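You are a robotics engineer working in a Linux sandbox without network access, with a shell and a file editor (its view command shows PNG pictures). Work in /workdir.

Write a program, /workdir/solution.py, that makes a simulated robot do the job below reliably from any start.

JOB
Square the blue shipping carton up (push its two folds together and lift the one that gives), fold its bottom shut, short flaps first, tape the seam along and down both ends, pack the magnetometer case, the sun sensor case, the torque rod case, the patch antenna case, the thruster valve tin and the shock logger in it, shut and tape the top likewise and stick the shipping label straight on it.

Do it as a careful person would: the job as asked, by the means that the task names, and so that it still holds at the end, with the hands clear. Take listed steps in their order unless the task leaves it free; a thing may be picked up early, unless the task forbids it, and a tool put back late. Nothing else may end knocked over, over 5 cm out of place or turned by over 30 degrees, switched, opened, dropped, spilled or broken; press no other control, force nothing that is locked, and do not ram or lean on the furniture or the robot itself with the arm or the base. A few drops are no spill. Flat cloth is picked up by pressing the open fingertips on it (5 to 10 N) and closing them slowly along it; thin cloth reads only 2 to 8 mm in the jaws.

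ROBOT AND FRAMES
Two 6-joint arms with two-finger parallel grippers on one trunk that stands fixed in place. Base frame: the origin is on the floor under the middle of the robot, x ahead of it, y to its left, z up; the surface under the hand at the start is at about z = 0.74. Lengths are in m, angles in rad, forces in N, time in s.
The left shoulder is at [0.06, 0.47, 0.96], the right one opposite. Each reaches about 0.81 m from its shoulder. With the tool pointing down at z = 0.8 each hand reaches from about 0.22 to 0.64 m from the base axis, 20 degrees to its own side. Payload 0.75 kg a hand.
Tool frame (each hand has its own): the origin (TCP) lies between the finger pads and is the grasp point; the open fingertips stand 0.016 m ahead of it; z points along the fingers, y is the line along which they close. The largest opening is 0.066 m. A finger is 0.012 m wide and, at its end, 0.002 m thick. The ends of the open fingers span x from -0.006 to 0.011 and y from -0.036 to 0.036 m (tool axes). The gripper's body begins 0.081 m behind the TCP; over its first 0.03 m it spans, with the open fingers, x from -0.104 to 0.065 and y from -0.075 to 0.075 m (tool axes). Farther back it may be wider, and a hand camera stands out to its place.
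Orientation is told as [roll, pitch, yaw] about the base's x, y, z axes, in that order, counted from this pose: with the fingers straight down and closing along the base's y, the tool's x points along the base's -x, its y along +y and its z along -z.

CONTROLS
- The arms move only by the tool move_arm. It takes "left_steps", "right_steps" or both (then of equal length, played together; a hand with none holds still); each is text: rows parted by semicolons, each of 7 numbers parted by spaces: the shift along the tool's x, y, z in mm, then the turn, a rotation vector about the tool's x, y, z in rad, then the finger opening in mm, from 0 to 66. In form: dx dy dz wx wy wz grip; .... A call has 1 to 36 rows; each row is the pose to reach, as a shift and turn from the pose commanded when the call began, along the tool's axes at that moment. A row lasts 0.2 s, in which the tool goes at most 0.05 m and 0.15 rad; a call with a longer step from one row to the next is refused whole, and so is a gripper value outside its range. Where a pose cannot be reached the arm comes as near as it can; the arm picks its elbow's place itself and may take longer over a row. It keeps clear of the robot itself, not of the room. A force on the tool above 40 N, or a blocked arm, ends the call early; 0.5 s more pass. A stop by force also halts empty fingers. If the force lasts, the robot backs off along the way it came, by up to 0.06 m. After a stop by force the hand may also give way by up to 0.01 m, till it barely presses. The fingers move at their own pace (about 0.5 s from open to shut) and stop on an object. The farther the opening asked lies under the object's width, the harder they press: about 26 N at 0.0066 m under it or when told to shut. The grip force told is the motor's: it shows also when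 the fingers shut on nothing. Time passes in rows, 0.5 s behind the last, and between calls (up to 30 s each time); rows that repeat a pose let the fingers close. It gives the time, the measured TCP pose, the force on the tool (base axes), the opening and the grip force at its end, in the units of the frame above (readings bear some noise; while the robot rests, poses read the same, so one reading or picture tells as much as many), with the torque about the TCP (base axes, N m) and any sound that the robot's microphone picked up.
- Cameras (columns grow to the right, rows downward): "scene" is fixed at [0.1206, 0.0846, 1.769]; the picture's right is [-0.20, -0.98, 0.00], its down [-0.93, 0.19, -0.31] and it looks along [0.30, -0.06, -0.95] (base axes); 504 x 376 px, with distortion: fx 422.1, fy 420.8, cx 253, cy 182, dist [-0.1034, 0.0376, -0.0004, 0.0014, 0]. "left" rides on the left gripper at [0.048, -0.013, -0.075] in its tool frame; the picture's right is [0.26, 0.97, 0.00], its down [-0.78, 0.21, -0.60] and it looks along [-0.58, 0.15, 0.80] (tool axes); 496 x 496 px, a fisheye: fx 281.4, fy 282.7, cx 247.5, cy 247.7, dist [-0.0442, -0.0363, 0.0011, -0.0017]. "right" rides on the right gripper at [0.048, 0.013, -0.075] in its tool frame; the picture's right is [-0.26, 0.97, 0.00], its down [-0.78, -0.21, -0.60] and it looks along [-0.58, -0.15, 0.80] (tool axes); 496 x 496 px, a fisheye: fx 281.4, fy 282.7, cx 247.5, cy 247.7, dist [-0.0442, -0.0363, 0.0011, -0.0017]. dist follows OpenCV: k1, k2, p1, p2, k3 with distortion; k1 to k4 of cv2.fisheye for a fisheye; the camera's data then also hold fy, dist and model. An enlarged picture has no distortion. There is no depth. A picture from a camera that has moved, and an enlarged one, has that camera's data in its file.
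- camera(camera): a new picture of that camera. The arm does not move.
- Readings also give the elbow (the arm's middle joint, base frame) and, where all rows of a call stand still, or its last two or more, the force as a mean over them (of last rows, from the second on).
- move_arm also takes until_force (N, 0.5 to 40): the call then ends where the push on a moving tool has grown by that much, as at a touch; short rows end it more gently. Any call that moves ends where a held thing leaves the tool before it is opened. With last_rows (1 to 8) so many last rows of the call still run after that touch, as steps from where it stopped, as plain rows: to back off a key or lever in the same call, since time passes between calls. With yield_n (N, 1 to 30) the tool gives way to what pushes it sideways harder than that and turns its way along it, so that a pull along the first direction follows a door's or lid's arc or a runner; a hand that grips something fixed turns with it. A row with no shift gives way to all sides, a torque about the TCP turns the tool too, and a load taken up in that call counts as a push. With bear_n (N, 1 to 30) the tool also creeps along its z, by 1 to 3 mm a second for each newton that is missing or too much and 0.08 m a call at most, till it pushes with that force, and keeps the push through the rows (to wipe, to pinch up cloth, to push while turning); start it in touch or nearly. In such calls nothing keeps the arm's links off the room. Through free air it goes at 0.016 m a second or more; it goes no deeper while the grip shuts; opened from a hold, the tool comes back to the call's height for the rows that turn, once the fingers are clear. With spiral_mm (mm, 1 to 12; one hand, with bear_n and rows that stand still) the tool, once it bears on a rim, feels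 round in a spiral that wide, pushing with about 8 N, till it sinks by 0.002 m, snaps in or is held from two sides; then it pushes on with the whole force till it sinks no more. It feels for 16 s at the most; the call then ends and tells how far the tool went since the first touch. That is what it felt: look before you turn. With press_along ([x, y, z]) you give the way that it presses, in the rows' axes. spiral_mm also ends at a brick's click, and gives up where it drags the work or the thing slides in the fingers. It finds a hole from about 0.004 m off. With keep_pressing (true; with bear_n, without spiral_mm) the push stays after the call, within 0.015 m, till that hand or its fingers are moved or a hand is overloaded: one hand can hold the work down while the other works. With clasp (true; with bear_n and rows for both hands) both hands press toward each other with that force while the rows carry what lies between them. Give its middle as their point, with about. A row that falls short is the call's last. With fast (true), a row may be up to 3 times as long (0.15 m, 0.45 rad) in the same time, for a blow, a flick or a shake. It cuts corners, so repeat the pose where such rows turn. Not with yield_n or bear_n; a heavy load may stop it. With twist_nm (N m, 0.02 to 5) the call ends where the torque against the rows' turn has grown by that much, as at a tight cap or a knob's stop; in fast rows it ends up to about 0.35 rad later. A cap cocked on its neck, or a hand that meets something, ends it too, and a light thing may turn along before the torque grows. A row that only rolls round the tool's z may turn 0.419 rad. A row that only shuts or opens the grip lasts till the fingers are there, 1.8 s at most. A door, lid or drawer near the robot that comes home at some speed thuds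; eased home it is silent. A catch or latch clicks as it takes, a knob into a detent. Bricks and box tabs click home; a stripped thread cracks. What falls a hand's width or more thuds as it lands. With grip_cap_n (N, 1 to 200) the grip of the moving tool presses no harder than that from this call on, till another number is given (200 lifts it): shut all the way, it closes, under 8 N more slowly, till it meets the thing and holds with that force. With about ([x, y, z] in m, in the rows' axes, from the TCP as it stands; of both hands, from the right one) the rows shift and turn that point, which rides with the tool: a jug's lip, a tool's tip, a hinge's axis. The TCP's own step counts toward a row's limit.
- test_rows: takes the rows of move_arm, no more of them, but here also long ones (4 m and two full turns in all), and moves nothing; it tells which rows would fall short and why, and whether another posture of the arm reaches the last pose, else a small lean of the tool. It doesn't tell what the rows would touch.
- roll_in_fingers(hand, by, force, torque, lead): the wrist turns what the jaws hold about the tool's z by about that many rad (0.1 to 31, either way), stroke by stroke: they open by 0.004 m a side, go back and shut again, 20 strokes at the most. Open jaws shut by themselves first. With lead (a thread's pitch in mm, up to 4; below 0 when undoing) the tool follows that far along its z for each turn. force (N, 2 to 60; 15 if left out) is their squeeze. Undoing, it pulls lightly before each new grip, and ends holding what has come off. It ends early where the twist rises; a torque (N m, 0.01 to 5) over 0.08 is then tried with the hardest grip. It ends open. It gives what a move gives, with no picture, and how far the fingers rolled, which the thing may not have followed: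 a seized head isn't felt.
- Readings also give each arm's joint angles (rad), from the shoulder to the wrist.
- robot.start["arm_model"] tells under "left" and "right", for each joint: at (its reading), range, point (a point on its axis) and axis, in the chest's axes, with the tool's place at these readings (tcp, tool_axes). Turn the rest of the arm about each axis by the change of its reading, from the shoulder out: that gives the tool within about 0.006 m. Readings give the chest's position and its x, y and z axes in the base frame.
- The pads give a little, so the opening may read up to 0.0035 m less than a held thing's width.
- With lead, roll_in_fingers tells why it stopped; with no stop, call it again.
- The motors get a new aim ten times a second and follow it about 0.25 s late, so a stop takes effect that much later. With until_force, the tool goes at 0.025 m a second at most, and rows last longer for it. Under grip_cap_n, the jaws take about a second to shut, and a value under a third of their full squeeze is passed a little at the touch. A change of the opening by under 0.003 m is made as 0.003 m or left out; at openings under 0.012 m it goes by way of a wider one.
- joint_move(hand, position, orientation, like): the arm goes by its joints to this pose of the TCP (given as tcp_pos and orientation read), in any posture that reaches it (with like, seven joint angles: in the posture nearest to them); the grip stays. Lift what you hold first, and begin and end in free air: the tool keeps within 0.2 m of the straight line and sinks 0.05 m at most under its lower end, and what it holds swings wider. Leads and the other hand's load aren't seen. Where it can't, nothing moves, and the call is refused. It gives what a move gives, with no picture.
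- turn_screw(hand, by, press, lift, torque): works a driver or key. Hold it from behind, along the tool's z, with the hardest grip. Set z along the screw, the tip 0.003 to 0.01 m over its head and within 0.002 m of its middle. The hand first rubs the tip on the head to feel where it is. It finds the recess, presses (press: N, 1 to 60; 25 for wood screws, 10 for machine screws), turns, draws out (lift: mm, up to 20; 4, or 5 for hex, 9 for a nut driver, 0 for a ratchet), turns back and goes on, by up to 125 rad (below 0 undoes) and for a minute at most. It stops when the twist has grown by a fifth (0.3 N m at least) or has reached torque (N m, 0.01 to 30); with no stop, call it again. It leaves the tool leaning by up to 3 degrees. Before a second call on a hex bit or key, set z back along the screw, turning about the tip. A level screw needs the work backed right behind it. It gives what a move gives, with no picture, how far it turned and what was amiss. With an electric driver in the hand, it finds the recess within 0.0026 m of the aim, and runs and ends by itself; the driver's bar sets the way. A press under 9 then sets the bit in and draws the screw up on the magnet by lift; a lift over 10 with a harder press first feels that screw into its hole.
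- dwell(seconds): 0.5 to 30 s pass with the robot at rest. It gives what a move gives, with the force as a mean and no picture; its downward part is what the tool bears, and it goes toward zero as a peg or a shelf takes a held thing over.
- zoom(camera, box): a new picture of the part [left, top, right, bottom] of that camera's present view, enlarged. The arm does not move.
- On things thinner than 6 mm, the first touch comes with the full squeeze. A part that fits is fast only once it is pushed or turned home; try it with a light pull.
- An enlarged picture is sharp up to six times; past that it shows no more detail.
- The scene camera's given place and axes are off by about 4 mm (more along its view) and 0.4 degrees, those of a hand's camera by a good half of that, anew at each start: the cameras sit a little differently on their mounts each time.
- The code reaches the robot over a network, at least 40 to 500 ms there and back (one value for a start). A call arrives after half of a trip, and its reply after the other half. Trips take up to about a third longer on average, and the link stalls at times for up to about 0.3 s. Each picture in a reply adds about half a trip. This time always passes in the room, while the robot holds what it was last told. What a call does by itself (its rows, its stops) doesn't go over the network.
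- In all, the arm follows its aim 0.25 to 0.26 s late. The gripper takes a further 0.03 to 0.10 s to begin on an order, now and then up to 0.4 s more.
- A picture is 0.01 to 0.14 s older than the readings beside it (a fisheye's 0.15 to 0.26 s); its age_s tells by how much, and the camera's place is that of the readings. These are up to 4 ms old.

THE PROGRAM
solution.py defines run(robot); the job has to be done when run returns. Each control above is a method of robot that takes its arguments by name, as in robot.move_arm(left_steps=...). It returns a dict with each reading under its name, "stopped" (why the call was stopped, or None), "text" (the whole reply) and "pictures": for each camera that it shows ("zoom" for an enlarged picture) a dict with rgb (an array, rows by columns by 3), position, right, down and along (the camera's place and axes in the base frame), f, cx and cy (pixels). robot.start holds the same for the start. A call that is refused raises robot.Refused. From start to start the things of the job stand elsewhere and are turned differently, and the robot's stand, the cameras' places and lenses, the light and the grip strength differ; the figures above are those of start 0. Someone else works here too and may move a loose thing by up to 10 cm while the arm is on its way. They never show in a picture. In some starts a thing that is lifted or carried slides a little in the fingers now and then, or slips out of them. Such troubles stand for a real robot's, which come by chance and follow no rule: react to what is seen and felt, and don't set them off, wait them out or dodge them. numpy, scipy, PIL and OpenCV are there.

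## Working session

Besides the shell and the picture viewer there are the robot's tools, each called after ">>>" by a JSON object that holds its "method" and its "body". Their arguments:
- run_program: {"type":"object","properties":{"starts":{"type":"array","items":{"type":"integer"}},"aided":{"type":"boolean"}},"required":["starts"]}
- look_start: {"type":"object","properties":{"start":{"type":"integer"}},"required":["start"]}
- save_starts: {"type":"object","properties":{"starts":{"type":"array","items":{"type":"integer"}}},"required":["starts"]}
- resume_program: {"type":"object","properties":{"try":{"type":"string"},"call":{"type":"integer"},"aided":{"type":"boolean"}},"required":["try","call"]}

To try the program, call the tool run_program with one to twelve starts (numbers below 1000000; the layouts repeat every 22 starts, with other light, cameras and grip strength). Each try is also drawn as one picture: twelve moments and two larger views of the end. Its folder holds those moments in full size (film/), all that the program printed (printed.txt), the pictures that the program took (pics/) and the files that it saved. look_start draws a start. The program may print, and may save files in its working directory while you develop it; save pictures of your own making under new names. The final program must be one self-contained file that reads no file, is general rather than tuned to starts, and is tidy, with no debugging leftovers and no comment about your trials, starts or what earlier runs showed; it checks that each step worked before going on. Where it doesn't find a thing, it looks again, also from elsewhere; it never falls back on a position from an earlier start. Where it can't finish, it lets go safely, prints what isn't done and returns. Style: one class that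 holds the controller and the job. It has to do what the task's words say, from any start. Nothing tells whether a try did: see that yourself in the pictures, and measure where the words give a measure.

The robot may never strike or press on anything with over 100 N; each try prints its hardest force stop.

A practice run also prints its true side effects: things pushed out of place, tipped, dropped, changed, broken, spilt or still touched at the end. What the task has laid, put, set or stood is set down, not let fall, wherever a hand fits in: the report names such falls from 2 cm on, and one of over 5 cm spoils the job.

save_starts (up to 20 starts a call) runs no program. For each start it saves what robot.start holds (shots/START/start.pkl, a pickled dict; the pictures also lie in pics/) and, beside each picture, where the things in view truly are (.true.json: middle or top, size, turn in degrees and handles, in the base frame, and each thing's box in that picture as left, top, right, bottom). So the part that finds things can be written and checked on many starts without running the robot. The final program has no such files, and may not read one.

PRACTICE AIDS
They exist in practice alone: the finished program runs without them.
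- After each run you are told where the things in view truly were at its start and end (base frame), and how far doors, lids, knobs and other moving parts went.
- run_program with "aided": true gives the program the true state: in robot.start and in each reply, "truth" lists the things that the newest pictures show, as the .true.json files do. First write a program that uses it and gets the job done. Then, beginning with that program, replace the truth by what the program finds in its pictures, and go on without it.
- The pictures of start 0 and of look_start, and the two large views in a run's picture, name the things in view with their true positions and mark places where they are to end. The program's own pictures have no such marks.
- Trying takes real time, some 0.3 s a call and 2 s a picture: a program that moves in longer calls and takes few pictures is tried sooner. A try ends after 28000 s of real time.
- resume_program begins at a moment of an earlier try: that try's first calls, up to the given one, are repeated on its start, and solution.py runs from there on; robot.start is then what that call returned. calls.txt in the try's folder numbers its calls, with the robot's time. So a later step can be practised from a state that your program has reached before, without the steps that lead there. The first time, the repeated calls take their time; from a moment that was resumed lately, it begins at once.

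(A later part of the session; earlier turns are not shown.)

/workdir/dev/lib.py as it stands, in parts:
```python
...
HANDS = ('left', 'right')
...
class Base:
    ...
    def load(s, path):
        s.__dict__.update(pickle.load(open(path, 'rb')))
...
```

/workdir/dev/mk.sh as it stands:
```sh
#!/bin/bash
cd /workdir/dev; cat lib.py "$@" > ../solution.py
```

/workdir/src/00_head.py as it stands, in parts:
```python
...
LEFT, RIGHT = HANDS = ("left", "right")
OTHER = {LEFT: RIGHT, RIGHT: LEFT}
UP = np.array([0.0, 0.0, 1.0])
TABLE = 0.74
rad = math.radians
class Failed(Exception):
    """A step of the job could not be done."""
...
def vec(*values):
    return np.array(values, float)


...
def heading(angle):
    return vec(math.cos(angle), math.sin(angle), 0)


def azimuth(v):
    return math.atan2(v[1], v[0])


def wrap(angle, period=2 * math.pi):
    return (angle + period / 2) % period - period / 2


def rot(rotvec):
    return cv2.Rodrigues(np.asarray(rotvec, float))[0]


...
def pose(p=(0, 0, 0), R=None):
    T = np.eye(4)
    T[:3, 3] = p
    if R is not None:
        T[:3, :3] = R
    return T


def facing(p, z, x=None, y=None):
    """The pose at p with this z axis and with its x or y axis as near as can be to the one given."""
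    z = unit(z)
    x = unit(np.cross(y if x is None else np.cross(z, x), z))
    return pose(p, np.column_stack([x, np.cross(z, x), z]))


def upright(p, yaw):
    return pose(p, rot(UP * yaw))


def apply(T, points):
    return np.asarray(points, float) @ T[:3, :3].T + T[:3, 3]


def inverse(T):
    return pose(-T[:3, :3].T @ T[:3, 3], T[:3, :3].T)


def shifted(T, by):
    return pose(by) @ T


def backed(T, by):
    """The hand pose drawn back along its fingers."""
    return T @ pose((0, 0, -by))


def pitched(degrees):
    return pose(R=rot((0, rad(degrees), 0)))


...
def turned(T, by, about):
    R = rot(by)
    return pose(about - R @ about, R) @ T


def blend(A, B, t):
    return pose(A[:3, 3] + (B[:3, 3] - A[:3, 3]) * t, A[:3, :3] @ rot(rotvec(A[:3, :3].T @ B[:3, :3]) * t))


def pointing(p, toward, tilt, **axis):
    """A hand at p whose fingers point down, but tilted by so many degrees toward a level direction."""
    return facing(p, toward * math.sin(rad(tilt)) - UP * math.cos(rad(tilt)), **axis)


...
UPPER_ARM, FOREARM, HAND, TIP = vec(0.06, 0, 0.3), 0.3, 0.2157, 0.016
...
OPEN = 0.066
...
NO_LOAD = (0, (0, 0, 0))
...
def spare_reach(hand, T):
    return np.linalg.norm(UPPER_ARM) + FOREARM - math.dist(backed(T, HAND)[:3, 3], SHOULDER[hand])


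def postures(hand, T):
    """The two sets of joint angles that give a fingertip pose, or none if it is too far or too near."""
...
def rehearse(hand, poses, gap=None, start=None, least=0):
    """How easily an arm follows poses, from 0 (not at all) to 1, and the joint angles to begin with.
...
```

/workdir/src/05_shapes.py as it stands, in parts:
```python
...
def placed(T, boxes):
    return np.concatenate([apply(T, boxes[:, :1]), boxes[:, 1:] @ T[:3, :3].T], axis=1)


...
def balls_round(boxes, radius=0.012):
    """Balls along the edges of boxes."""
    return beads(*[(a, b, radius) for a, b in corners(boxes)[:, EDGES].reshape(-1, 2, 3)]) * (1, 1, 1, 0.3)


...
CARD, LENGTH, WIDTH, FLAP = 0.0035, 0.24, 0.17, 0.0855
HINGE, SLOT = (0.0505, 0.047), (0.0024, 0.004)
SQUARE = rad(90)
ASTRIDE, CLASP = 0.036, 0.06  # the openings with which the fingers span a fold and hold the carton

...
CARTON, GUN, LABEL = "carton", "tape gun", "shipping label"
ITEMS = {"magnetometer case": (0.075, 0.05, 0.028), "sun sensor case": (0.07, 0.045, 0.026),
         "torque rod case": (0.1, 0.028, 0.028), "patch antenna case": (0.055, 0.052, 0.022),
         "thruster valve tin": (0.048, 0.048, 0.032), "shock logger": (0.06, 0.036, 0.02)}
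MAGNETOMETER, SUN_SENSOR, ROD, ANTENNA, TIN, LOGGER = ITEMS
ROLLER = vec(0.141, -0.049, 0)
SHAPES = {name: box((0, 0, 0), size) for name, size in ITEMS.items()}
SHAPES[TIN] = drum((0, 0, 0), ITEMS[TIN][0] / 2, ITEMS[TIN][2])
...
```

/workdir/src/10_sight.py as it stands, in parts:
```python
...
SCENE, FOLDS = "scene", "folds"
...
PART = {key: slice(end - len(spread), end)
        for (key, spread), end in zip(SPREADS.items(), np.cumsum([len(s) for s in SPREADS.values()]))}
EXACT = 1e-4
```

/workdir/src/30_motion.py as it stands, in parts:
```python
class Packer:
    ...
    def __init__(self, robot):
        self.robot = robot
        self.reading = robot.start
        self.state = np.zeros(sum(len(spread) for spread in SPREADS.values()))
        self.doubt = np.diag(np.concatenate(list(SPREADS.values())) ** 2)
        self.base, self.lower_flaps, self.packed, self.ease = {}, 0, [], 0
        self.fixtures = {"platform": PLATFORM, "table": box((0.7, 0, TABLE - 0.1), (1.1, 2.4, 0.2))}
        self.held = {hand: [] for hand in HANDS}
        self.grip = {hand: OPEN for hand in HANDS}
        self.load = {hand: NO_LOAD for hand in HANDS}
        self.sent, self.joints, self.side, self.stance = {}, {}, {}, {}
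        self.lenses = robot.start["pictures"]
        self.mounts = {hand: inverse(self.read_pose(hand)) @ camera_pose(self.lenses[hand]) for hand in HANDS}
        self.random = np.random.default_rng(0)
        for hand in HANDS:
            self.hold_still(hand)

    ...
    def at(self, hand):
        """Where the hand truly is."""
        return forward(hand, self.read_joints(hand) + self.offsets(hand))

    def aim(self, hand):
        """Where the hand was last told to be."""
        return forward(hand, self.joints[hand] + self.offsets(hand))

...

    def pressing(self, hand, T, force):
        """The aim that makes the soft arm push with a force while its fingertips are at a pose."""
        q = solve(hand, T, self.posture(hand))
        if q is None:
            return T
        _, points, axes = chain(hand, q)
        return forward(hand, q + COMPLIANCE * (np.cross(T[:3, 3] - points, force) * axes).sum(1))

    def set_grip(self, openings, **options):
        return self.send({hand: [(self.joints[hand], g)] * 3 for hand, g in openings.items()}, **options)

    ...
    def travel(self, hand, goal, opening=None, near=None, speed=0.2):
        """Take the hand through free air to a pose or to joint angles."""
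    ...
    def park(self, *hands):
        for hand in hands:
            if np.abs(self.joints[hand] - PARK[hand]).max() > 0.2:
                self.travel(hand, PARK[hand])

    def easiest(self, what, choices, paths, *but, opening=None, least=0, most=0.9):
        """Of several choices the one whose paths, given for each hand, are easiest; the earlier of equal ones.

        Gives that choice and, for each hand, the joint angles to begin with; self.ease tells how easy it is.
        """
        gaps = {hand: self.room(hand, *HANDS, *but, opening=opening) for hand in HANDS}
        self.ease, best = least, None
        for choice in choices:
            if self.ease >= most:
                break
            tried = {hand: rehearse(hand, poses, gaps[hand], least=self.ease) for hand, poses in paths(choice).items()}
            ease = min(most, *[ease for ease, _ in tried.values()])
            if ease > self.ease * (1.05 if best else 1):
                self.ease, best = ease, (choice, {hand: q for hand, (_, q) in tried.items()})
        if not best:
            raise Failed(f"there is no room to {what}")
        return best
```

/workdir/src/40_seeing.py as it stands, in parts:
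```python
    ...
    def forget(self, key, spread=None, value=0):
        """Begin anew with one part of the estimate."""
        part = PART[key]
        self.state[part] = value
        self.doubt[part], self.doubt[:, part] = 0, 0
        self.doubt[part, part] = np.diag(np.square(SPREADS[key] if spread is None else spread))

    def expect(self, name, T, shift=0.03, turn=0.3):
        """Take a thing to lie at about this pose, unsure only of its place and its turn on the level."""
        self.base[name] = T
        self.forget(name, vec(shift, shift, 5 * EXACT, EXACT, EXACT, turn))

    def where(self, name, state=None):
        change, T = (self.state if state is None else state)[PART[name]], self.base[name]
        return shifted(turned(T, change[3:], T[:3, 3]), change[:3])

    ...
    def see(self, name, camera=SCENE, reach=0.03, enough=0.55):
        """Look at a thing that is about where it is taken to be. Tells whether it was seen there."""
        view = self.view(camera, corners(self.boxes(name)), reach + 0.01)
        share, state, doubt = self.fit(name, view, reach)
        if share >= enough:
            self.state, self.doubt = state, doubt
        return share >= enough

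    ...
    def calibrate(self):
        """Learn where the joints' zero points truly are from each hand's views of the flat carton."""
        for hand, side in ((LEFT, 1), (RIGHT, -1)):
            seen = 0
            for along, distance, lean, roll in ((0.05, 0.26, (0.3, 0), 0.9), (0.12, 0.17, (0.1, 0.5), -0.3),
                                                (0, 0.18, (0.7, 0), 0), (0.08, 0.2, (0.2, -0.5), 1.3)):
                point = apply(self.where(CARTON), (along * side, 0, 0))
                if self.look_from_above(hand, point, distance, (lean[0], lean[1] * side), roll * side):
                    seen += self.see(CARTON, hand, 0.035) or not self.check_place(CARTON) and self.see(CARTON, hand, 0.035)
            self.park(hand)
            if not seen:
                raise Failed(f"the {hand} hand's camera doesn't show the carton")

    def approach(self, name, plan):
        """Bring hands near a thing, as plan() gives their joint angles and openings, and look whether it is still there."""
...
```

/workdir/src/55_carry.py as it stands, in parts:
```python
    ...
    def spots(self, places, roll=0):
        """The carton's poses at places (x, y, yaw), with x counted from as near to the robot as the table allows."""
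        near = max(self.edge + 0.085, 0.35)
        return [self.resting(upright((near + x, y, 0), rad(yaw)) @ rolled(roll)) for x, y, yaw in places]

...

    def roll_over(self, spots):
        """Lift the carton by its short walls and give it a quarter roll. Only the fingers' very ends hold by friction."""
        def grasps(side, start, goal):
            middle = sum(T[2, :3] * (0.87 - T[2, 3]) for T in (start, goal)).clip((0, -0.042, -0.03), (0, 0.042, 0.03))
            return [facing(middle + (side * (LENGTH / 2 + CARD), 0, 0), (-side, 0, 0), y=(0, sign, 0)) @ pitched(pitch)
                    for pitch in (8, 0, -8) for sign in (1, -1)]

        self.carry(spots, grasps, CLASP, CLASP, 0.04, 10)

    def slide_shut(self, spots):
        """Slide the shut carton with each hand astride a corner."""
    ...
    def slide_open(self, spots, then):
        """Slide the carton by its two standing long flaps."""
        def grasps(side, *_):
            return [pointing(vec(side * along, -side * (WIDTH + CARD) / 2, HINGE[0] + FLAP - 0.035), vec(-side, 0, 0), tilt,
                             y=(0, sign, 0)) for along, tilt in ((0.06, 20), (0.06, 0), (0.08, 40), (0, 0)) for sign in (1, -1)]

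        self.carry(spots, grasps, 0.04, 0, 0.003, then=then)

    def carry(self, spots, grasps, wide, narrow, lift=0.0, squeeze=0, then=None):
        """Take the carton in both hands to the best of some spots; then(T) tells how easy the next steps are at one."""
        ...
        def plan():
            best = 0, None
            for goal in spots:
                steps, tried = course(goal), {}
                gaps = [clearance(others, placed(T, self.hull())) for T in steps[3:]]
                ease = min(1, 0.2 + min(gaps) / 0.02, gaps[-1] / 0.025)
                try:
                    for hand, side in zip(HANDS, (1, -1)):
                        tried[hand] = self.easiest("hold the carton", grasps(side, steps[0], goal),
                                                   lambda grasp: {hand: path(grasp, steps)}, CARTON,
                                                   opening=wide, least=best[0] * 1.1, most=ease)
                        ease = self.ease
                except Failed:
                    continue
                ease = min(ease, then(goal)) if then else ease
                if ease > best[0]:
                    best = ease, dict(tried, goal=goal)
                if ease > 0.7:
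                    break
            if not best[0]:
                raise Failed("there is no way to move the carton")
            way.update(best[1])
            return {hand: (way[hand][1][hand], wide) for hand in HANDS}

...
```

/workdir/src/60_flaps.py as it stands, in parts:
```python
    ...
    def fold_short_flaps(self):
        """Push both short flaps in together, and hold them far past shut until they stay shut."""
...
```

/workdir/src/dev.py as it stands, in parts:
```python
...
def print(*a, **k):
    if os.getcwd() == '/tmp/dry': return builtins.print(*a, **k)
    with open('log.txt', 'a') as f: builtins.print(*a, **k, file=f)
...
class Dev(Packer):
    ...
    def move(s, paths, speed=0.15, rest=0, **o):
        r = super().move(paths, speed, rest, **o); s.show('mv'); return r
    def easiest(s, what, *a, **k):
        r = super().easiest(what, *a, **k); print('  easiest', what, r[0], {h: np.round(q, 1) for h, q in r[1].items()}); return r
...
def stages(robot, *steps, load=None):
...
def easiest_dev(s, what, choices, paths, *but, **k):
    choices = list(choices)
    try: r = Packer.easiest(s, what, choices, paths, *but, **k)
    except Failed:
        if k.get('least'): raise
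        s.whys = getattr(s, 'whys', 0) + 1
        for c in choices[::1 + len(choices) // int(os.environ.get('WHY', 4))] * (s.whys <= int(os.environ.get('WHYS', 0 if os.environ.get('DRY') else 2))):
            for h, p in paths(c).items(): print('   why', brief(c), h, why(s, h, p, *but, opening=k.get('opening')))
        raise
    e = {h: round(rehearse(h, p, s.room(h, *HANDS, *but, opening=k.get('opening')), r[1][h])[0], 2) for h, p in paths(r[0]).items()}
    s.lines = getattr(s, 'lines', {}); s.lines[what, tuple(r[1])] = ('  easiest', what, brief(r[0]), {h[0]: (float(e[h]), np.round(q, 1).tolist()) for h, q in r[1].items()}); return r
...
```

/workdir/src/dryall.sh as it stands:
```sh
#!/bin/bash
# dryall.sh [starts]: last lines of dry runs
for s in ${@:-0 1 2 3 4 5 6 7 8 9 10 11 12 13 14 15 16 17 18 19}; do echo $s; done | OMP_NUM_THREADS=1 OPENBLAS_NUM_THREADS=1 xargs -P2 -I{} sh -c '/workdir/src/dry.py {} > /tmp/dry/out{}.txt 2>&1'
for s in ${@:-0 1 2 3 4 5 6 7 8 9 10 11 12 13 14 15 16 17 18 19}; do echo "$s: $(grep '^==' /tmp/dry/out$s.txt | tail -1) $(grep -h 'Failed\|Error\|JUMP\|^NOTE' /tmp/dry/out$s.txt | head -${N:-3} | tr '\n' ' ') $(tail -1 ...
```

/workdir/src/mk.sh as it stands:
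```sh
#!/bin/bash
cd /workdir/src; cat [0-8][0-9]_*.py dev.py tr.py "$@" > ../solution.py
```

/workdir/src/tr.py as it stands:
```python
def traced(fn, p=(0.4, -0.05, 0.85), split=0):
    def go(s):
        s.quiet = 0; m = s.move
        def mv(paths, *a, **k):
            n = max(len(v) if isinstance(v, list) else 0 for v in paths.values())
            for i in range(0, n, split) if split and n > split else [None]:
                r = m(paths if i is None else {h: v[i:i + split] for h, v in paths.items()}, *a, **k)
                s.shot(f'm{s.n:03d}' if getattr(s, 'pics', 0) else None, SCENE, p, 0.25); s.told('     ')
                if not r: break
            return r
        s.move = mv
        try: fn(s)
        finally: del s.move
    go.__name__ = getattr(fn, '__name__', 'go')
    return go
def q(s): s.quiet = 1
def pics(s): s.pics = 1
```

```bash
cd /workdir/src; python3 - <<'E'
import re
def sub(f,a,b):
    t=open(f).read(); assert a in t,(f,a); open(f,'w').write(t.replace(a,b,1))
sub('30_motion.py','''        if not best:
            raise Failed(f"there is no room to {what}")
        return best
''','''        if not best:
            raise Failed(f"there is no room to {what}")
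        return best

    def ease_of(self, *searches, most=0.9):
        """How easy the hardest of several things is, each given as the choices and paths for easiest()."""
        try:
            for choices, paths, opening in searches:
                self.easiest("", choices, paths, CARTON, opening=opening, most=most)
                most = self.ease
        except Failed:
            return 0
        return most
''')
sub('30_motion.py','''    def pressing(self, hand, T, force):
        """The aim that makes the soft arm push with a force while its fingertips are at a pose."""''','''    def pressing(self, hand, T, force):
        """The aim that makes the soft arm push with a force while its fingertips are at a pose."""''')
sub('55_carry.py','''    def roll_over(self, spots):
        """Lift the carton by its short walls and give it a quarter roll. Only the fingers' very ends hold by friction."""
        def grasps(side, start, goal):
            middle = sum(T[2, :3] * (0.87 - T[2, 3]) for T in (start, goal)).clip((0, -0.042, -0.03), (0, 0.042, 0.03))
            return [facing(middle + (side * (LENGTH / 2 + CARD), 0, 0), (-side, 0, 0), y=(0, sign, 0)) @ pitched(pitch)
                    for pitch in (8, 0, -8) for sign in (1, -1)]

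        self.carry(spots, grasps, CLASP, CLASP, 0.04, 10)
''','''    def clasps(self, side, *poses):
        """Ways to lay the fingers' ends, which alone hold by friction, on a short wall: high up at all these poses."""
        middle = sum(T[2, :3] * (0.875 - T[2, 3]) for T in poses).clip((0, -0.045, -0.03), (0, 0.045, 0.03))
        return [facing(middle + (side * (LENGTH / 2 + CARD), 0, 0), (-side, 0, 0), y=(0, sign, 0)) @ pitched(pitch)
                for pitch in (8, 0, -8) for sign in (1, -1)]

    def ease_of_clasping(self, T, most=0.9):
        return self.ease_of(*[(self.clasps(side, T), lambda H, hand=hand: {hand: [backed(T @ H, 0.035), T @ H]}, CLASP)
                              for hand, side in SIDES], most=most)

    def roll_over(self, spots, then=None):
        """Lift the carton by its short walls and give it a quarter roll."""
        self.carry(spots, self.clasps, CLASP, CLASP, 0.04, 10, then)

    def slide_lying(self):
        """Nudge the carton on its side to where both hands can clasp it."""
        def grasps(side, start, _):
            up = start[2, :3]
            tip, way = vec(side * (LENGTH / 2 + CARD + 0.005), 0, 0) + up * 0.03, -side * vec(1, 0, 0)
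            return [facing(tip, way * math.sin(rad(tilt)) - up * math.cos(rad(tilt)), y=(0, 0, sign))
                    for tilt in (55, 42, 68) for sign in (1, -1)]

        T = self.where(CARTON)
        off = wrap(SQUARE - azimuth(T[:3, 0]))
        self.carry([shifted(turned(T, UP * off * share, T[:3, 3]), heading(SQUARE - off + off * share / 2) * by)
                    for by in (0, 0.04, -0.04, 0.08, -0.08, 0.12, -0.12) for share in (1, 0.5, 0)],
                   grasps, CLASP, CLASP, then=self.ease_of_clasping)

    def stand_up(self, spots):
        for _ in range(3):
            if self.ease_of_clasping(self.where(CARTON)) < 0.4:
                self.slide_lying()
        self.roll_over(spots)
''')
t=open('55_carry.py').read()
t=t.replace("zip(HANDS, (1, -1))","SIDES").replace("ease = min(ease, then(goal)) if then else ease","ease = then(goal, ease) if then else ease")
open('55_carry.py','w').write(t)
sub('00_head.py','OTHER = {LEFT: RIGHT, RIGHT: LEFT}\n','OTHER, SIDES = {LEFT: RIGHT, RIGHT: LEFT}, ((LEFT, 1), (RIGHT, -1))\n')
sub('40_seeing.py','for hand, side in ((LEFT, 1), (RIGHT, -1)):','for hand, side in SIDES:')
sub('05_shapes.py','''SQUARE = rad(90)
''','''SQUARE, TOP = rad(90), HINGE[0] + CARD / 2
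''')
sub('05_shapes.py','''ROLLER = vec(0.141, -0.049, 0)
''','''ROLLER, NOSE = vec(0.141, -0.049, 0), vec(0.145, -0.05, -0.029)
GUN_GRASP, GUN_PITCH = facing((-0.05, -0.018, -0.017), -UP, x=(1, 0, 0)), 38
''')
sub('30_motion.py','''        self.random =''','''        self.holds = {GUN: inverse(turned(pose(), (0, rad(GUN_PITCH), 0), backed(GUN_GRASP, TIP)[:3, 3])) @ GUN_GRASP}
        self.random =''')
sub('dev.py',"        if k.get('least'): raise\n","        if k.get('least') or not what and not os.environ.get('THEN'): raise\n")
sub('dev.py',"    e = {h: round(","    if not what: return r\n    e = {h: round(")
E
cat >> 60_flaps.py <<'E'

    def at_long_flap(self, hand, T, angle, lean, out=0.0, along=0.03):
        """Shut fingers on the long flap that is the hand's own, and the way in which that flap gives."""
        inward = vec(0, 1 if hand == LEFT else -1, 0)
        radial, onward = [inward * math.sin(a) + UP * math.cos(a) for a in (rad(angle), rad(angle + 90))]
        tip = (vec(along, 0, HINGE[0]) - inward * (WIDTH + CARD) / 2 + radial * np.interp(angle, (0, 90), (0.065, 0.05))
               - onward * (0.004 + out))
        return T @ pointing(tip, inward, np.interp(angle, (0, 90), (40, 30)), x=(1, 0, 0)) @ pitched(-lean), T[:3, :3] @ onward

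    def straddle(self, T):
        """The left hand with a finger on each long flap, near their left ends."""
        return T @ pointing(vec(0.06, 0, TOP + 0.003), vec(-1, 0, 0), 40, x=(1, 0, 0))

    def beside_seam(self, T, choice):
        """The left hand on its own long flap, out of the tape gun's way."""
        along, turn = choice
        toward = heading(SQUARE + rad(turn))
        return T @ pointing(vec(along, -0.062, TOP + 0.003), toward, 40, x=toward)

    def long_flap_search(self, hand, T):
        def path(lean):
            poses = [self.at_long_flap(hand, T, *at)[0] for at in ((0, lean, 0.035), (45, lean), (90, lean))]
            return {hand: poses + [self.straddle(T) if hand == LEFT else shifted(poses[-1], -0.1 * T[:3, 0])]}

        return (25, 15, 35) if hand == LEFT else (0, -15, 15), path, 0

    def fold_long_flaps(self):
        """Fold both long flaps together, and leave the left hand holding them down."""
        leans = {}

        def plan():
            goals = {}
            for hand in HANDS:
                leans[hand], q = self.easiest("fold the long flaps", *self.long_flap_search(hand, self.where(CARTON))[:2],
                                              CARTON, opening=0)
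                goals[hand] = q[hand], 0
            return goals

        def pushing(hand, angle, force, along=0.03):
            H, onward = self.at_long_flap(hand, T, angle, leans[hand], along=along)
            return self.pressing(hand, H, onward * force)

        self.approach(CARTON, plan)
        T = self.where(CARTON)
        if not self.move({hand: [pushing(hand, angle, angle / 15) for angle in range(0, 91, 6)] for hand in HANDS}, 0.06):
            raise Failed("the long flaps don't fold")
        self.move({RIGHT: pushing(RIGHT, 90, 5, -0.07)}, 0.05)
        first, turning = self.at_long_flap(LEFT, T, 90, leans[LEFT])[0], []
        for t in np.linspace(0.1, 1, 10):
            H = blend(first, self.straddle(T), t)
            turning.append((self.pressing(LEFT, shifted(H, UP * OPEN / 2 * t * abs(H[2, 1])), -UP * (6 + 6 * t)), OPEN * t))
        self.move({LEFT: turning}, 0.05)
        self.move({RIGHT: shifted(self.at(RIGHT), UP * 0.08 + T[:3, 1] * 0.04)})
        self.forget(FOLDS, [0.02] + [0.03] * 4, np.radians([90] * 5))
E
cat > 65_tape.py <<'E'

    # ------------------------------------------------------------ taping

    def gun_arc(self, G, degrees):
        """The hand's pose while the gun, loose between the pads, is tipped onto its nose by so many degrees."""
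        T = G @ GUN_GRASP
        pads = backed(T, TIP)[:3, 3]
        return shifted(T, apply(turned(pose(), G[:3, 1] * rad(degrees), apply(G, NOSE)), pads) - pads)

    def see_held(self, name, hand, spread, cameras):
        """Measure how a thing sits in a hand, from which it may be off by a spread in the hand's axes."""
        T = self.at(hand)
        self.expect(name, T @ inverse(self.holds[name]))
        R, lever = T[:3, :3], self.where(name)[:3, 3] - backed(T, TIP)[:3, 3]
        effect = np.block([[R, np.cross(R.T, lever).T], [np.zeros((3, 3)), R]]) * spread
        self.doubt[PART[name], PART[name]] = effect @ effect.T
        self.held[hand] = []
        seen = [self.see(name, camera, 0.015) for camera in cameras]
        self.holds[name] = inverse(self.where(name)) @ self.at(hand)
        self.held[hand] = [balls_round(placed(inverse(self.holds[name]), SHAPES[name]))]
        del self.base[name]
        return any(seen)

    def take_gun(self):
        """Take the gun by its handle and tip it onto its nose, so that it hangs from the hand at a slant."""
        def path(_):
            G = self.where(GUN)
            return {RIGHT: [backed(G @ GUN_GRASP, 0.09), G @ GUN_GRASP, shifted(self.gun_arc(G, GUN_PITCH), UP * 0.06)]}

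        self.approach(GUN, lambda: {RIGHT: (self.easiest("take the tape gun", [0], path, GUN, "table", opening=0.05)[1][RIGHT], 0.05)})
        G = self.gun_place = self.where(GUN)
        self.move({RIGHT: G @ GUN_GRASP}, 0.06)
        self.set_grip({RIGHT: 0}, grip_cap_n=10)
        self.move({RIGHT: [self.gun_arc(G, degrees) for degrees in np.linspace(0, GUN_PITCH, 7)]}, 0.05, rest=2)
        self.set_grip({RIGHT: 0}, grip_cap_n=200)
        self.holds[GUN] = inverse(turned(G, G[:3, 1] * rad(GUN_PITCH), apply(G, NOSE))) @ self.gun_arc(G, GUN_PITCH)
        self.load[RIGHT] = 0.3, apply(inverse(self.holds[GUN]), (0.02, -0.005, -0.005))
        self.move({RIGHT: shifted(self.aim(RIGHT), UP * 0.06)}, 0.06)
        return self.see_gun()

    def see_gun(self):
        return self.see_held(GUN, RIGHT, vec(0.005, 0.001, 0.004, 0.02, 0.1, 0.02), (RIGHT, SCENE))

    def put_gun_back(self):
        G = self.gun_place
        T = turned(G, G[:3, 1] * rad(GUN_PITCH), apply(G, NOSE)) @ self.holds[GUN]
        self.travel(RIGHT, shifted(T, UP * 0.06), speed=0.12)
        self.see_gun()
        T = turned(G, G[:3, 1] * rad(GUN_PITCH), apply(G, NOSE)) @ self.holds[GUN]
        self.move({RIGHT: [shifted(T, UP * 0.015), shifted(T, -UP * 0.001)]}, 0.03)
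        self.set_grip({RIGHT: 0}, grip_cap_n=10)
        self.load[RIGHT], self.held[RIGHT] = NO_LOAD, []
        pads = backed(T, TIP)[:3, 3]
        self.move({RIGHT: [shifted(T, apply(turned(pose(), -G[:3, 1] * rad(degrees), apply(G, NOSE)), pads) - pads)
                           for degrees in np.linspace(0, GUN_PITCH, 7)]}, 0.05, rest=2)
        self.set_grip({RIGHT: 0.05}, grip_cap_n=200)
        self.move({RIGHT: backed(self.aim(RIGHT), 0.1)})
        self.expect(GUN, G)

    def rolling(self, T, *points):
        """The hand's poses for the gun's roller to be at points (along the seam, over the top, lean of the gun)."""
        guns = [facing((along, 0, TOP + height), (0, 1, 0), x=(-math.sin(rad(lean)), 0, -math.cos(rad(lean))))
                for along, height, lean in points]
        return [T @ gun @ pose(-ROLLER) @ self.holds[GUN] for gun in guns]

    def stroke(self, T):
        return self.rolling(T, (-0.165, -0.02, -15), (-0.135, -0.05, -15), (-0.11, 0.012, -15), (-0.01, 0.012, 0),
                            (0.112, 0.012, 48), (0.135, -0.045, 60), (0.135, -0.045, 40), (0.17, 0.02, 40))

    def seam_search(self, T):
        return ([(along, turn) for turn in (10, 30, 50) for along in (0, 0.04)],
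                lambda choice: {LEFT: [shifted(self.straddle(T), UP * 0.04), self.beside_seam(T, choice)]}, 0.04)

    def ease_of_taping(self, T, most=0.9):
        return self.ease_of(([0], lambda _: {RIGHT: self.stroke(T)}, 0.02), self.long_flap_search(LEFT, T),
                            self.seam_search(T), self.long_flap_search(RIGHT, T), most=most)

    def lay_tape(self):
        """Roll the tape up the right end wall, along the seam and down the left end wall, and cut it.

        The roller is aimed some way into the card, so that the soft arm presses it on; it is lifted round the edges.
        """
        def roll(*points, speed=0.025):
            if not self.move({RIGHT: self.rolling(T, *points)}, speed, rest=1):
                raise Failed("the tape gun was stopped")

        T = self.where(CARTON)
        self.travel(RIGHT, self.easiest("lay the tape", [0], lambda _: {RIGHT: self.stroke(T)}, CARTON)[1][RIGHT], speed=0.12)
        self.see_gun()
        roll((-0.16, -0.05, -15), (-0.14, -0.05, -15), speed=0.04)
        roll((-0.112, -0.05, -15), (-0.112, -0.014, -15), speed=0.02)
        roll((-0.138, -0.008, -15), (-0.136, 0.016, -15), (-0.115, 0.016, -15))
        roll((-0.113, 0, -15), (-0.01, 0, 0))
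        choices, path, _ = self.seam_search(T)
        H = self.beside_seam(T, self.easiest("hold the carton", choices, path, CARTON, opening=0.04)[0])
        self.move({LEFT: [shifted(self.straddle(T), UP * 0.04), (shifted(H, UP * 0.04), 0.04)]}, 0.1)
        self.move({LEFT: self.pressing(LEFT, H, -UP * 15)}, 0.04)
        roll((0.112, 0, 48))
        roll((0.115, 0.016, 50), (0.145, 0.014, 58), (0.145, -0.012, 60))
        roll((0.116, -0.012, 60), (0.116, -0.045, 60), speed=0.02)
        roll((0.116, -0.047, 45), (0.12, -0.047, 35), speed=0.02)
        roll((0.17, -0.045, 40), (0.17, 0.03, 40), speed=0.04)
        self.move({LEFT: shifted(H, UP * 0.06 - T[:3, 1] * 0.04)})
        self.park(LEFT)
        roll((0.05, 0.05, 20), (-0.1, 0.05, 0), speed=0.08)
E
cat > y.py <<'E'
ACROSS = [(x, y, yaw) for x, yaw in ((0, 90), (0.03, 90), (0, 105), (0, 75), (0.07, 90)) for y in (-0.04, 0, -0.08, -0.12, -0.16, 0.04)]
DIAG = [(x, y, yaw) for x, yaw in ((0, 145), (0, 135), (0.03, 135), (0.03, 145), (-0.025, 145), (0.03, 125), (0.06, 130)) for y in (-0.1, -0.13, -0.07, -0.16, -0.19, -0.22)]
def up(s): s.stand_up(s.spots(ACROSS))
def shorts(s): s.fold_short_flaps()
def diag(s): s.slide_open(s.spots(DIAG), s.ease_of_taping); T = s.where(CARTON); print('NOTE', T[:2, 3], round(math.degrees(azimuth(T[:3, 0]))), round(s.ease_of_taping(T), 2))
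def back(s): s.slide_shut(s.spots(ACROSS))
def relabel(s): s.lower_flaps = SQUARE; s.expect(CARTON, s.where(CARTON) @ pose(R=rot((math.pi, 0, 0)))); s.forget(FOLDS, [EXACT] * 5, np.radians((90, 0, 0, 0, 0)))
def lay(s): s.roll_over([T for pair in zip(s.spots(ACROSS, 90), s.spots(ACROSS, -90)) for T in pair], s.ease_of_clasping)
def packed(s):
    for n in ITEMS: del s.base[n]
TAPE = 'fold_long_flaps', 'take_gun', 'lay_tape', 'put_gun_back'
def run(robot):
    if os.environ.get('DRY'): stages(robot, 'survey', 'square_up', up, shorts, diag, *TAPE, back, relabel, lay, up, packed, shorts, diag, *TAPE)
    else: stages(robot, traced(diag), '>di', traced(lambda s: s.fold_long_flaps()), '>lo', load='sh')
E
./mk.sh y.py; time ./dry.py 0 | cut -c1-200 | tail -50
```

```text
  easiest reach the folds [0.035, 28, 0, 0, 0, 0] {'r': (0.99, [0.3, 0.1, 2.4, 0.9, 0.6, -0.4])}
  easiest reach the folds [0.035, 28, 0, 0.04, 0, 1] {'l': (0.86, [-0.7, 0.5, 1.9, -0.7, 0.6, 0.0])}
  easiest reach the folds [0, 28, 0, 0.04, 0, 1] {'r': (0.99, [0.3, 0.1, 2.2, 0.7, 0.8, -0.1])}
== up
  easiest hold the carton T {'l': (0.98, [-0.4, 0.7, 2.0, 1.1, -1.4, 1.2])}
  easiest hold the carton T {'r': (0.97, [0.2, 0.6, 2.4, -1.2, -1.5, -1.5])}
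== shorts
  easiest fold the short flaps 0 {'l': (0.99, [-0.6, 0.1, 2.0, -0.9, 0.8, -0.0])}
  easiest fold the short flaps 0 {'r': (0.99, [0.3, -0.0, 2.1, 0.9, 1.0, -0.1])}
== diag
  easiest hold the carton T {'l': (0.98, [-0.6, 0.3, 1.4, -0.6, 1.1, 1.2])}
  easiest hold the carton T {'r': (0.99, [0.9, -0.1, 1.7, 0.2, 1.2, -0.7])}
NOTE [ 0.35 -0.1 ] 145 0.9
== fold_long_flaps
  easiest fold the long flaps 25 {'l': (0.99, [-0.7, 0.3, 1.5, -0.8, 0.9, 0.1])}
  easiest fold the long flaps 0 {'r': (0.98, [1.0, -0.5, 2.4, -0.0, 0.5, 1.6])}
== take_gun
  easiest take the tape gun 0 {'r': (0.81, [0.1, 0.1, 2.2, 0.0, 0.9, 2.8])}
== lay_tape
  easiest lay the tape 0 {'r': (0.98, [0.2, 0.3, 1.4, 0.9, 1.0, -0.9])}
  easiest hold the carton [0.04, 10] {'l': (0.98, [-1.3, 0.4, 1.4, 0.6, 0.8, -1.0])}
== put_gun_back
== back
  easiest hold the carton T {'l': (0.87, [-0.9, 0.2, 2.0, -0.7, 0.5, -2.1])}
  easiest hold the carton T {'r': (0.97, [0.1, 0.3, 2.0, -2.1, -1.2, 1.0])}
== relabel
== lay
  easiest hold the carton T {'l': (0.98, [-0.4, 0.6, 2.0, 1.3, -1.3, -0.5])}
  easiest hold the carton T {'r': (0.98, [0.2, 0.6, 2.1, -1.5, -1.4, 0.4])}
== up
  easiest hold the carton T {'l': (0.87, [-0.4, 0.7, 1.9, 1.4, -1.5, -2.0])}
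  easiest hold the carton T {'r': (0.9, [0.2, 0.7, 2.0, -1.5, -1.6, 2.0])}
== packed
== shorts
  easiest fold the short flaps 0 {'l': (0.99, [-0.7, 0.3, 2.0, -1.1, 0.6, 0.2])}
  easiest fold the short flaps 0 {'r': (0.98, [0.2, 0.1, 2.3, 1.0, 0.9, -0.5])}
== diag
  easiest hold the carton T {'l': (0.98, [-0.7, 0.5, 1.4, -0.7, 0.9, 1.3])}
  easiest hold the carton T {'r': (0.99, [0.9, -0.1, 2.0, 0.3, 0.9, -0.8])}
NOTE [ 0.35 -0.1 ] 145 0.9
== fold_long_flaps
  easiest fold the long flaps 25 {'l': (0.99, [-0.7, 0.4, 1.6, -1.0, 0.7, 0.4])}
  easiest fold the long flaps -15 {'r': (0.99, [0.7, -0.2, 2.5, 1.1, 0.5, 0.3])}
== take_gun
  easiest take the tape gun 0 {'r': (0.81, [0.1, 0.1, 2.2, 0.0, 0.9, 2.8])}
== lay_tape
  easiest lay the tape 0 {'r': (0.66, [0.2, 0.3, 1.6, 1.0, 0.9, -1.2])}
  easiest hold the carton [0, 10] {'l': (0.98, [-1.3, 0.5, 1.5, 0.7, 0.7, -1.2])}
== put_gun_back
dry end 0 734.3999999999996
real	0m12.090s
user	0m11.388s
sys	0m0.710s
```

```bash
cd /workdir/src; time N=4 ./dryall.sh | cut -c1-220; grep -h 'take the tape' /tmp/dry/out*.txt | sort | uniq | cut -c28-
```

```text
0: == put_gun_back NOTE [ 0.35 -0.1 ] 145 0.9 NOTE [ 0.35 -0.1 ] 145 0.9  dry end 0 734.39
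1: == put_gun_back NOTE [ 0.35 -0.1 ] 145 0.9 NOTE [ 0.35 -0.1 ] 145 0.9  dry end 1 737.29
2: == put_gun_back NOTE [ 0.35 -0.1 ] 145 0.9 Failed: there is no clear way for the right hand  dry end 2 341.20
3: == take_gun NOTE [ 0.389 -0.1  ] 145 0.9 Failed: there is no room to take the tape gun  dry end 3 246.99
4: == put_gun_back NOTE [ 0.35 -0.1 ] 145 0.9 NOTE [ 0.35 -0.1 ] 145 0.9  dry end 4 718.49
5: == put_gun_back NOTE [ 0.35 -0.1 ] 145 0.9 NOTE [ 0.35 -0.1 ] 145 0.9  dry end 5 710.39
6: == put_gun_back NOTE [ 0.35 -0.1 ] 145 0.9 Failed: there is no clear way for the right hand  dry end 6 344.70
7: == put_gun_back NOTE [ 0.35 -0.1 ] 145 0.9 Failed: there is no clear way for the right hand  dry end 7 378.80
8: == put_gun_back NOTE [ 0.35 -0.1 ] 145 0.9 NOTE [ 0.35 -0.1 ] 145 0.9  dry end 8 771.19
9: == put_gun_back NOTE [ 0.35 -0.1 ] 145 0.9 NOTE [ 0.35 -0.1 ] 145 0.9  dry end 9 729.09
10: == put_gun_back NOTE [ 0.35 -0.1 ] 145 0.9 NOTE [ 0.35 -0.1 ] 145 0.9  dry end 10 726.6
11: == put_gun_back NOTE [ 0.35 -0.1 ] 145 0.9 NOTE [ 0.35 -0.1 ] 145 0.9  dry end 11 720.4
12: == put_gun_back NOTE [ 0.35 -0.1 ] 145 0.9 Failed: there is no clear way for the right hand  dry end 12 341.4
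13: == diag Failed: there is no way to move the carton  dry end 13 185.6
14: == put_gun_back NOTE [ 0.35 -0.1 ] 145 0.9 NOTE [ 0.35 -0.1 ] 145 0.9  dry end 14 755.3
15: == put_gun_back NOTE [ 0.35 -0.1 ] 145 0.9 Failed: there is no clear way for the right hand  dry end 15 343.3
16: == put_gun_back NOTE [ 0.35 -0.1 ] 145 0.9 NOTE [ 0.35 -0.1 ] 145 0.9  dry end 16 720.9
17: == diag Failed: there is no way to move the carton  dry end 17 186.0
18: == put_gun_back NOTE [ 0.35 -0.1 ] 145 0.9 NOTE [ 0.35 -0.1 ] 145 0.9  dry end 18 730.8
19: == put_gun_back NOTE [ 0.35 -0.1 ] 145 0.9 Failed: there is no clear way for the right hand  dry end 19 340.8
 0 {'r': (0.18, [0.4, 0.2, 2.0, 0.0, 0.9, -2.6])}
 0 {'r': (0.22, [0.2, 0.2, 2.1, 0.0, 0.9, -3.0])}
 0 {'r': (0.3, [0.2, 0.2, 2.1, 0.0, 0.9, -2.9])}
 0 {'r': (0.34, [0.2, 0.1, 2.1, 0.0, 0.9, -2.9])}
 0 {'r': (0.34, [0.2, 0.2, 2.0, 0.0, 0.9, 2.9])}
 0 {'r': (0.37, [0.1, 0.2, 2.0, 0.0, 0.9, 2.9])}
 0 {'r': (0.37, [0.3, 0.2, 2.0, 0.0, 0.9, -2.9])}
 0 {'r': (0.54, [0.3, 0.3, 1.9, 0.0, 1.0, -2.9])}
 0 {'r': (0.58, [-0.1, 0.1, 2.1, 0.0, 0.9, 2.8])}
 0 {'r': (0.66, [0.4, 0.2, 2.0, 0.0, 0.9, -2.6])}
 0 {'r': (0.68, [0.1, 0.2, 2.0, 0.0, 0.9, -2.8])}
 0 {'r': (0.69, [0.0, 0.3, 1.9, 0.0, 1.0, 2.8])}
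 0 {'r': (0.71, [-0.1, 0.2, 2.0, 0.0, 0.9, 2.8])}
 0 {'r': (0.81, [0.1, 0.1, 2.2, 0.0, 0.9, 2.8])}
 0 {'r': (0.9, [0.3, 0.3, 1.9, 0.0, 0.9, -2.7])}
 0 {'r': (0.97, [-0.1, 0.0, 2.3, 0.0, 0.8, 2.7])}
 0 {'r': (0.97, [-0.2, 0.2, 2.1, 0.0, 0.9, 2.6])}
 0 {'r': (0.97, [-0.4, 0.2, 2.0, 0.0, 0.9, 2.6])}
 take the tape gun
real	1m18.599s
user	2m25.265s
sys	0m6.899s
```

>>> {"method": "resume_program", "body": {"try": "066_start0", "call": 137, "aided": true}}

```text
start 0: the program ran to its end; ended at 268 s after 0 calls; force stops 0; side effects: none; picture: runs/070_start0/film.png
truly, at the start (base frame, m): blue shipping carton middle [0.391, -0.018, 0.742], turned -96.0 degrees; magnetometer case middle [0.532, 0.235, 0.754], turned -41.0 degrees; blue shipping carton inside top [0.346, -0.013, 0.828], turned -96.0 degrees; sun sensor case middle [0.585, 0.082, 0.753], turned 87.0 degrees; torque rod case middle [0.401, 0.359, 0.754], turned -23.0 degrees; patch antenna case middle [0.442, 0.157, 0.751], turned 100.0 degrees; thruster valve tin middle [0.304, 0.316, 0.756], turned 8.0 degrees; shock logger middle [0.334, 0.212, 0.75], turned 44.0 degrees; shipping label middle [0.658, -0.363, 0.815], turned -92.0 degrees; blue shipping carton left wall middle [0.394, 0.017, 0.749], turned to 2.0 degrees (shut 90.0, open 0.0); blue shipping carton left top flap middle [0.484, 0.008, 0.749], turned to 0.0 degrees (shut 90.0, open 0.0); blue shipping carton left bottom flap middle [0.305, 0.026, 0.749], turned to 0.0 degrees (shut 90.0, open 0.0); blue shipping carton back bottom flap middle [0.28, -0.177, 0.752], turned to 0.0 degrees (shut 90.0, open 0.0); blue shipping carton front bottom flap middle [0.297, -0.008, 0.742], turned to 0.0 degrees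 (shut 90.0, open 0.0); blue shipping carton back wall middle [0.374, -0.187, 0.752], turned to 178.0 degrees (shut 90.0, open 0.0); blue shipping carton front top flap middle [0.484, -0.027, 0.742], turned to 0.0 degrees (shut 90.0, open 0.0)
truly, at the end (base frame, m): blue shipping carton middle [0.287, -0.04, 0.876], turned -92.0 degrees; magnetometer case middle [0.532, 0.235, 0.754], turned -41.0 degrees; blue shipping carton inside top [0.374, -0.043, 0.921], turned -92.0 degrees; sun sensor case middle [0.585, 0.082, 0.753], turned 87.0 degrees; torque rod case middle [0.401, 0.359, 0.754], turned -23.0 degrees; patch antenna case middle [0.442, 0.157, 0.751], turned 100.0 degrees; thruster valve tin middle [0.304, 0.316, 0.756], turned 8.0 degrees; shock logger middle [0.334, 0.212, 0.75], turned 44.0 degrees; shipping label middle [0.658, -0.363, 0.815], turned -92.0 degrees
truly, parts that move: blue shipping carton left wall turns from 90 (shut) to 0 (open) degrees: 2 at the start, 2 to 2 on the way, 2 at the end; blue shipping carton left top flap turns from 90 (shut) to 0 (open) degrees: 0 at the start, 0 to 0 on the way, 0 at the end; blue shipping carton left bottom flap turns from 90 (shut) to 0 (open) degrees: 0 at the start, 0 to 150.3 on the way, 91.5 at the end; blue shipping carton back bottom flap turns from 90 (shut) to 0 (open) degrees: 0 at the start, 0 to 0 on the way, -0 at the end; blue shipping carton front bottom flap turns from 90 (shut) to 0 (open) degrees: 0 at the start, 0 to 0.2 on the way, 0.1 at the end; blue shipping carton back wall turns from 90 (shut) to 0 (open) degrees: 178 at the start, 88.8 to 178 on the way, 90.2 at the end; blue shipping carton front top flap turns from 90 (shut) to 0 (open) degrees: 0 at the start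, -0.7 to 0 on the way, -0.7 at the end; blue shipping carton back top flap turns from 90 (shut) to 0 (open) degrees: 1 at the start, -1 to 1 on the way, -1 at the end
```

```bash
cd /workdir/runs; ls 070_start0; cat 070_start0/printed.txt 070_start0/log.txt | tail -20; grep checkpoint 066_start0/log.txt; ls */sh.pkl; tail -3 066_start0/calls.txt | cut -c1-200
```

```text
calls.txt
film
film.png
log.txt
pics
printed.txt
solution.py
from /workdir/runs/066_start0/sh.pkl
== diag
 1431, in <lambda>
    return self.ease_of(([0], lambda _: {RIGHT: self.stroke(T)}, 0.02), self.long_flap_search(LEFT, T),
                                                ~~~~~~~~~~~^^^
  File "solution.py", line 1423, in stroke
    return self.rolling(T, (-0.165, -0.02, -15), (-0.135, -0.05, -15), (-0.11, 0.012, -15), (-0.01, 0.012, 0),
           ~~~~~~~~~~~~^^^^^^^^^^^^^^^^^^^^^^^^^^^^^^^^^^^^^^^^^^^^^^^^^^^^^^^^^^^^^^^^^^^^^^^^^^^^^^^^^^^^^^^
                        (0.112, 0.012, 48), (0.135, -0.045, 60), (0.135, -0.045, 40), (0.17, 0.02, 40))
                        ^^^^^^^^^^^^^^^^^^^^^^^^^^^^^^^^^^^^^^^^^^^^^^^^^^^^^^^^^^^^^^^^^^^^^^^^^^^^^^^
  File "solution.py", line 1420, in rolling
    return [T @ gun @ pose(-ROLLER) @ self.holds[GUN] for gun in guns]
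                                      ^^^^^^^^^^
AttributeError: 'Dev' object has no attribute 'holds'. Did you mean: 'held'?

[137] t=268 end | l [0.149 0.611 1.042] e[-2  0 -1] F[1 2 0] g59.6 | r [ 0.15  -0.611  1.043] e[0 0 0] F[ 2 -3  3] g59.9
checkpoint up call 121
checkpoint sh call 137
066_start0/sh.pkl
135 263.0 s move_arm
136 267.9 s move_arm
137 268.1 s zoom
```

```bash
cd /workdir/src; python3 - <<'E'
t=open('30_motion.py').read()
l=[x for x in t.split('\n') if 'self.holds = ' in x][0]
t=t.replace(l+'\n','').replace('        self.lenses = ',l+'\n        self.lenses = ')
open('30_motion.py','w').write(t)
E
cat > y1.py <<'E'
def test(s):
    for sign in (1,-1):
      for pitch in (38,):
        G = facing((-0.05, -0.018, -0.017), -UP, x=(sign, 0, 0)); s.holds[GUN] = inverse(turned(pose(), (0, rad(pitch), 0), backed(G, TIP)[:3, 3])) @ G
        for z in (0.876, 0.7925):
          for x,y,yaw in ((0.35,-0.1,145),(0.39,-0.1,145),(0.35,-0.2,130),(0.42,-0.2,130),(0.42,-0.15,120)):
            P = s.stroke(upright((x,y,z),rad(yaw))); o=''
            for q in postures(RIGHT,P[0]):
                Q=[]
                for T in P:
                    q=min((q+wrap(p-q) for p in postures(RIGHT,T)),key=lambda p:np.abs(p-q).sum(),default=q*np.nan); Q.append(q)
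                o+=f' {np.round(np.min(Q,0)[3:],1)}..{np.round(np.max(Q,0)[3:],1)}'
            print(sign,z,x,y,yaw,round(rehearse(RIGHT,P)[0],2),round(min(spare_reach(RIGHT,T) for T in P),3),o)
def run(robot): stages(robot,'survey',test)
E
./mk.sh y1.py; ./dry.py 0
```

```text
== survey
== test
1 0.876 0.35 -0.1 145 0.98 0.092  [-1.3  0.7 -1. ]..[0.9 1.3 0.9] [-4.5 -1.3  2.1]..[-2.2 -0.7  4. ]
1 0.876 0.39 -0.1 145 0.98 0.073  [-1.4  0.7 -1. ]..[0.9 1.3 0.8] [-4.5 -1.3  2.2]..[-2.2 -0.7  4. ]
1 0.876 0.35 -0.2 130 0.98 0.101  [-1.3  0.6 -1.1]..[1.  1.5 1. ] [-4.4 -1.5  2. ]..[-2.1 -0.6  4.1]
1 0.876 0.42 -0.2 130 0.98 0.104  [-1.3  0.7 -1.1]..[1.  1.4 0.9] [-4.5 -1.4  2.1]..[-2.2 -0.7  4. ]
1 0.876 0.42 -0.15 120 0.16 0.006  [-1.3  0.6 -0.9]..[0.9 1.6 0.8] [-4.4 -1.6  2.3]..[-2.2 -0.6  3.9]
1 0.7925 0.35 -0.1 145 0.98 0.124  [-1.4  0.4 -1.3]..[1.1 1.3 1.1] [-4.5 -1.3  1.8]..[-2.  -0.4  4.3]
1 0.7925 0.39 -0.1 145 0.98 0.106  [-1.4  0.4 -1.2]..[1.1 1.2 1.1] [-4.6 -1.2  1.9]..[-2.1 -0.4  4.3]
1 0.7925 0.35 -0.2 130 0.98 0.129  [-1.3  0.4 -1.5]..[1.2 1.4 1.2] [-4.4 -1.4  1.7]..[-1.9 -0.4  4.4]
1 0.7925 0.42 -0.2 130 0.98 0.136  [-1.4  0.4 -1.4]..[1.1 1.3 1.2] [-4.5 -1.3  1.8]..[-2.  -0.4  4.3]
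1 0.7925 0.42 -0.15 120 0.56 0.024  [-1.3  0.4 -1.3]..[1.3 1.5 1. ] [-4.4 -1.5  1.8]..[-1.9 -0.4  4.1]
-1 0.876 0.35 -0.1 145 0 0.092  [-1.3  0.7  2.1]..[0.9 1.3 4. ] [-4.5 -1.3 -1. ]..[-2.2 -0.7  0.9]
-1 0.876 0.39 -0.1 145 0 0.073  [-1.4  0.7  2.2]..[0.9 1.3 4. ] [-4.5 -1.3 -1. ]..[-2.2 -0.7  0.8]
-1 0.876 0.35 -0.2 130 0 0.101  [-1.3  0.6  2. ]..[1.  1.5 4.1] [-4.4 -1.5 -1.1]..[-2.1 -0.6  1. ]
-1 0.876 0.42 -0.2 130 0 0.104  [-1.3  0.7  2.1]..[1.  1.4 4. ] [-4.5 -1.4 -1.1]..[-2.2 -0.7  0.9]
-1 0.876 0.42 -0.15 120 0 0.006  [-1.3  0.6  2.3]..[0.9 1.6 3.9] [-4.4 -1.6 -0.9]..[-2.2 -0.6  0.8]
-1 0.7925 0.35 -0.1 145 0 0.124  [-1.4  0.4  1.8]..[1.1 1.3 4.3] [-4.5 -1.3 -1.3]..[-2.  -0.4  1.1]
-1 0.7925 0.39 -0.1 145 0 0.106  [-1.4  0.4  1.9]..[1.1 1.2 4.3] [-4.6 -1.2 -1.2]..[-2.1 -0.4  1.1]
-1 0.7925 0.35 -0.2 130 0 0.129  [-1.3  0.4  1.7]..[1.2 1.4 4.4] [-4.4 -1.4 -1.5]..[-1.9 -0.4  1.2]
-1 0.7925 0.42 -0.2 130 0 0.136  [-1.4  0.4  1.8]..[1.1 1.3 4.3] [-4.5 -1.3 -1.4]..[-2.  -0.4  1.2]
-1 0.7925 0.42 -0.15 120 0 0.024  [-1.3  0.4  1.8]..[1.3 1.5 4.1] [-4.4 -1.5 -1.3]..[-1.9 -0.4  1. ]
dry end 0 10.0
```

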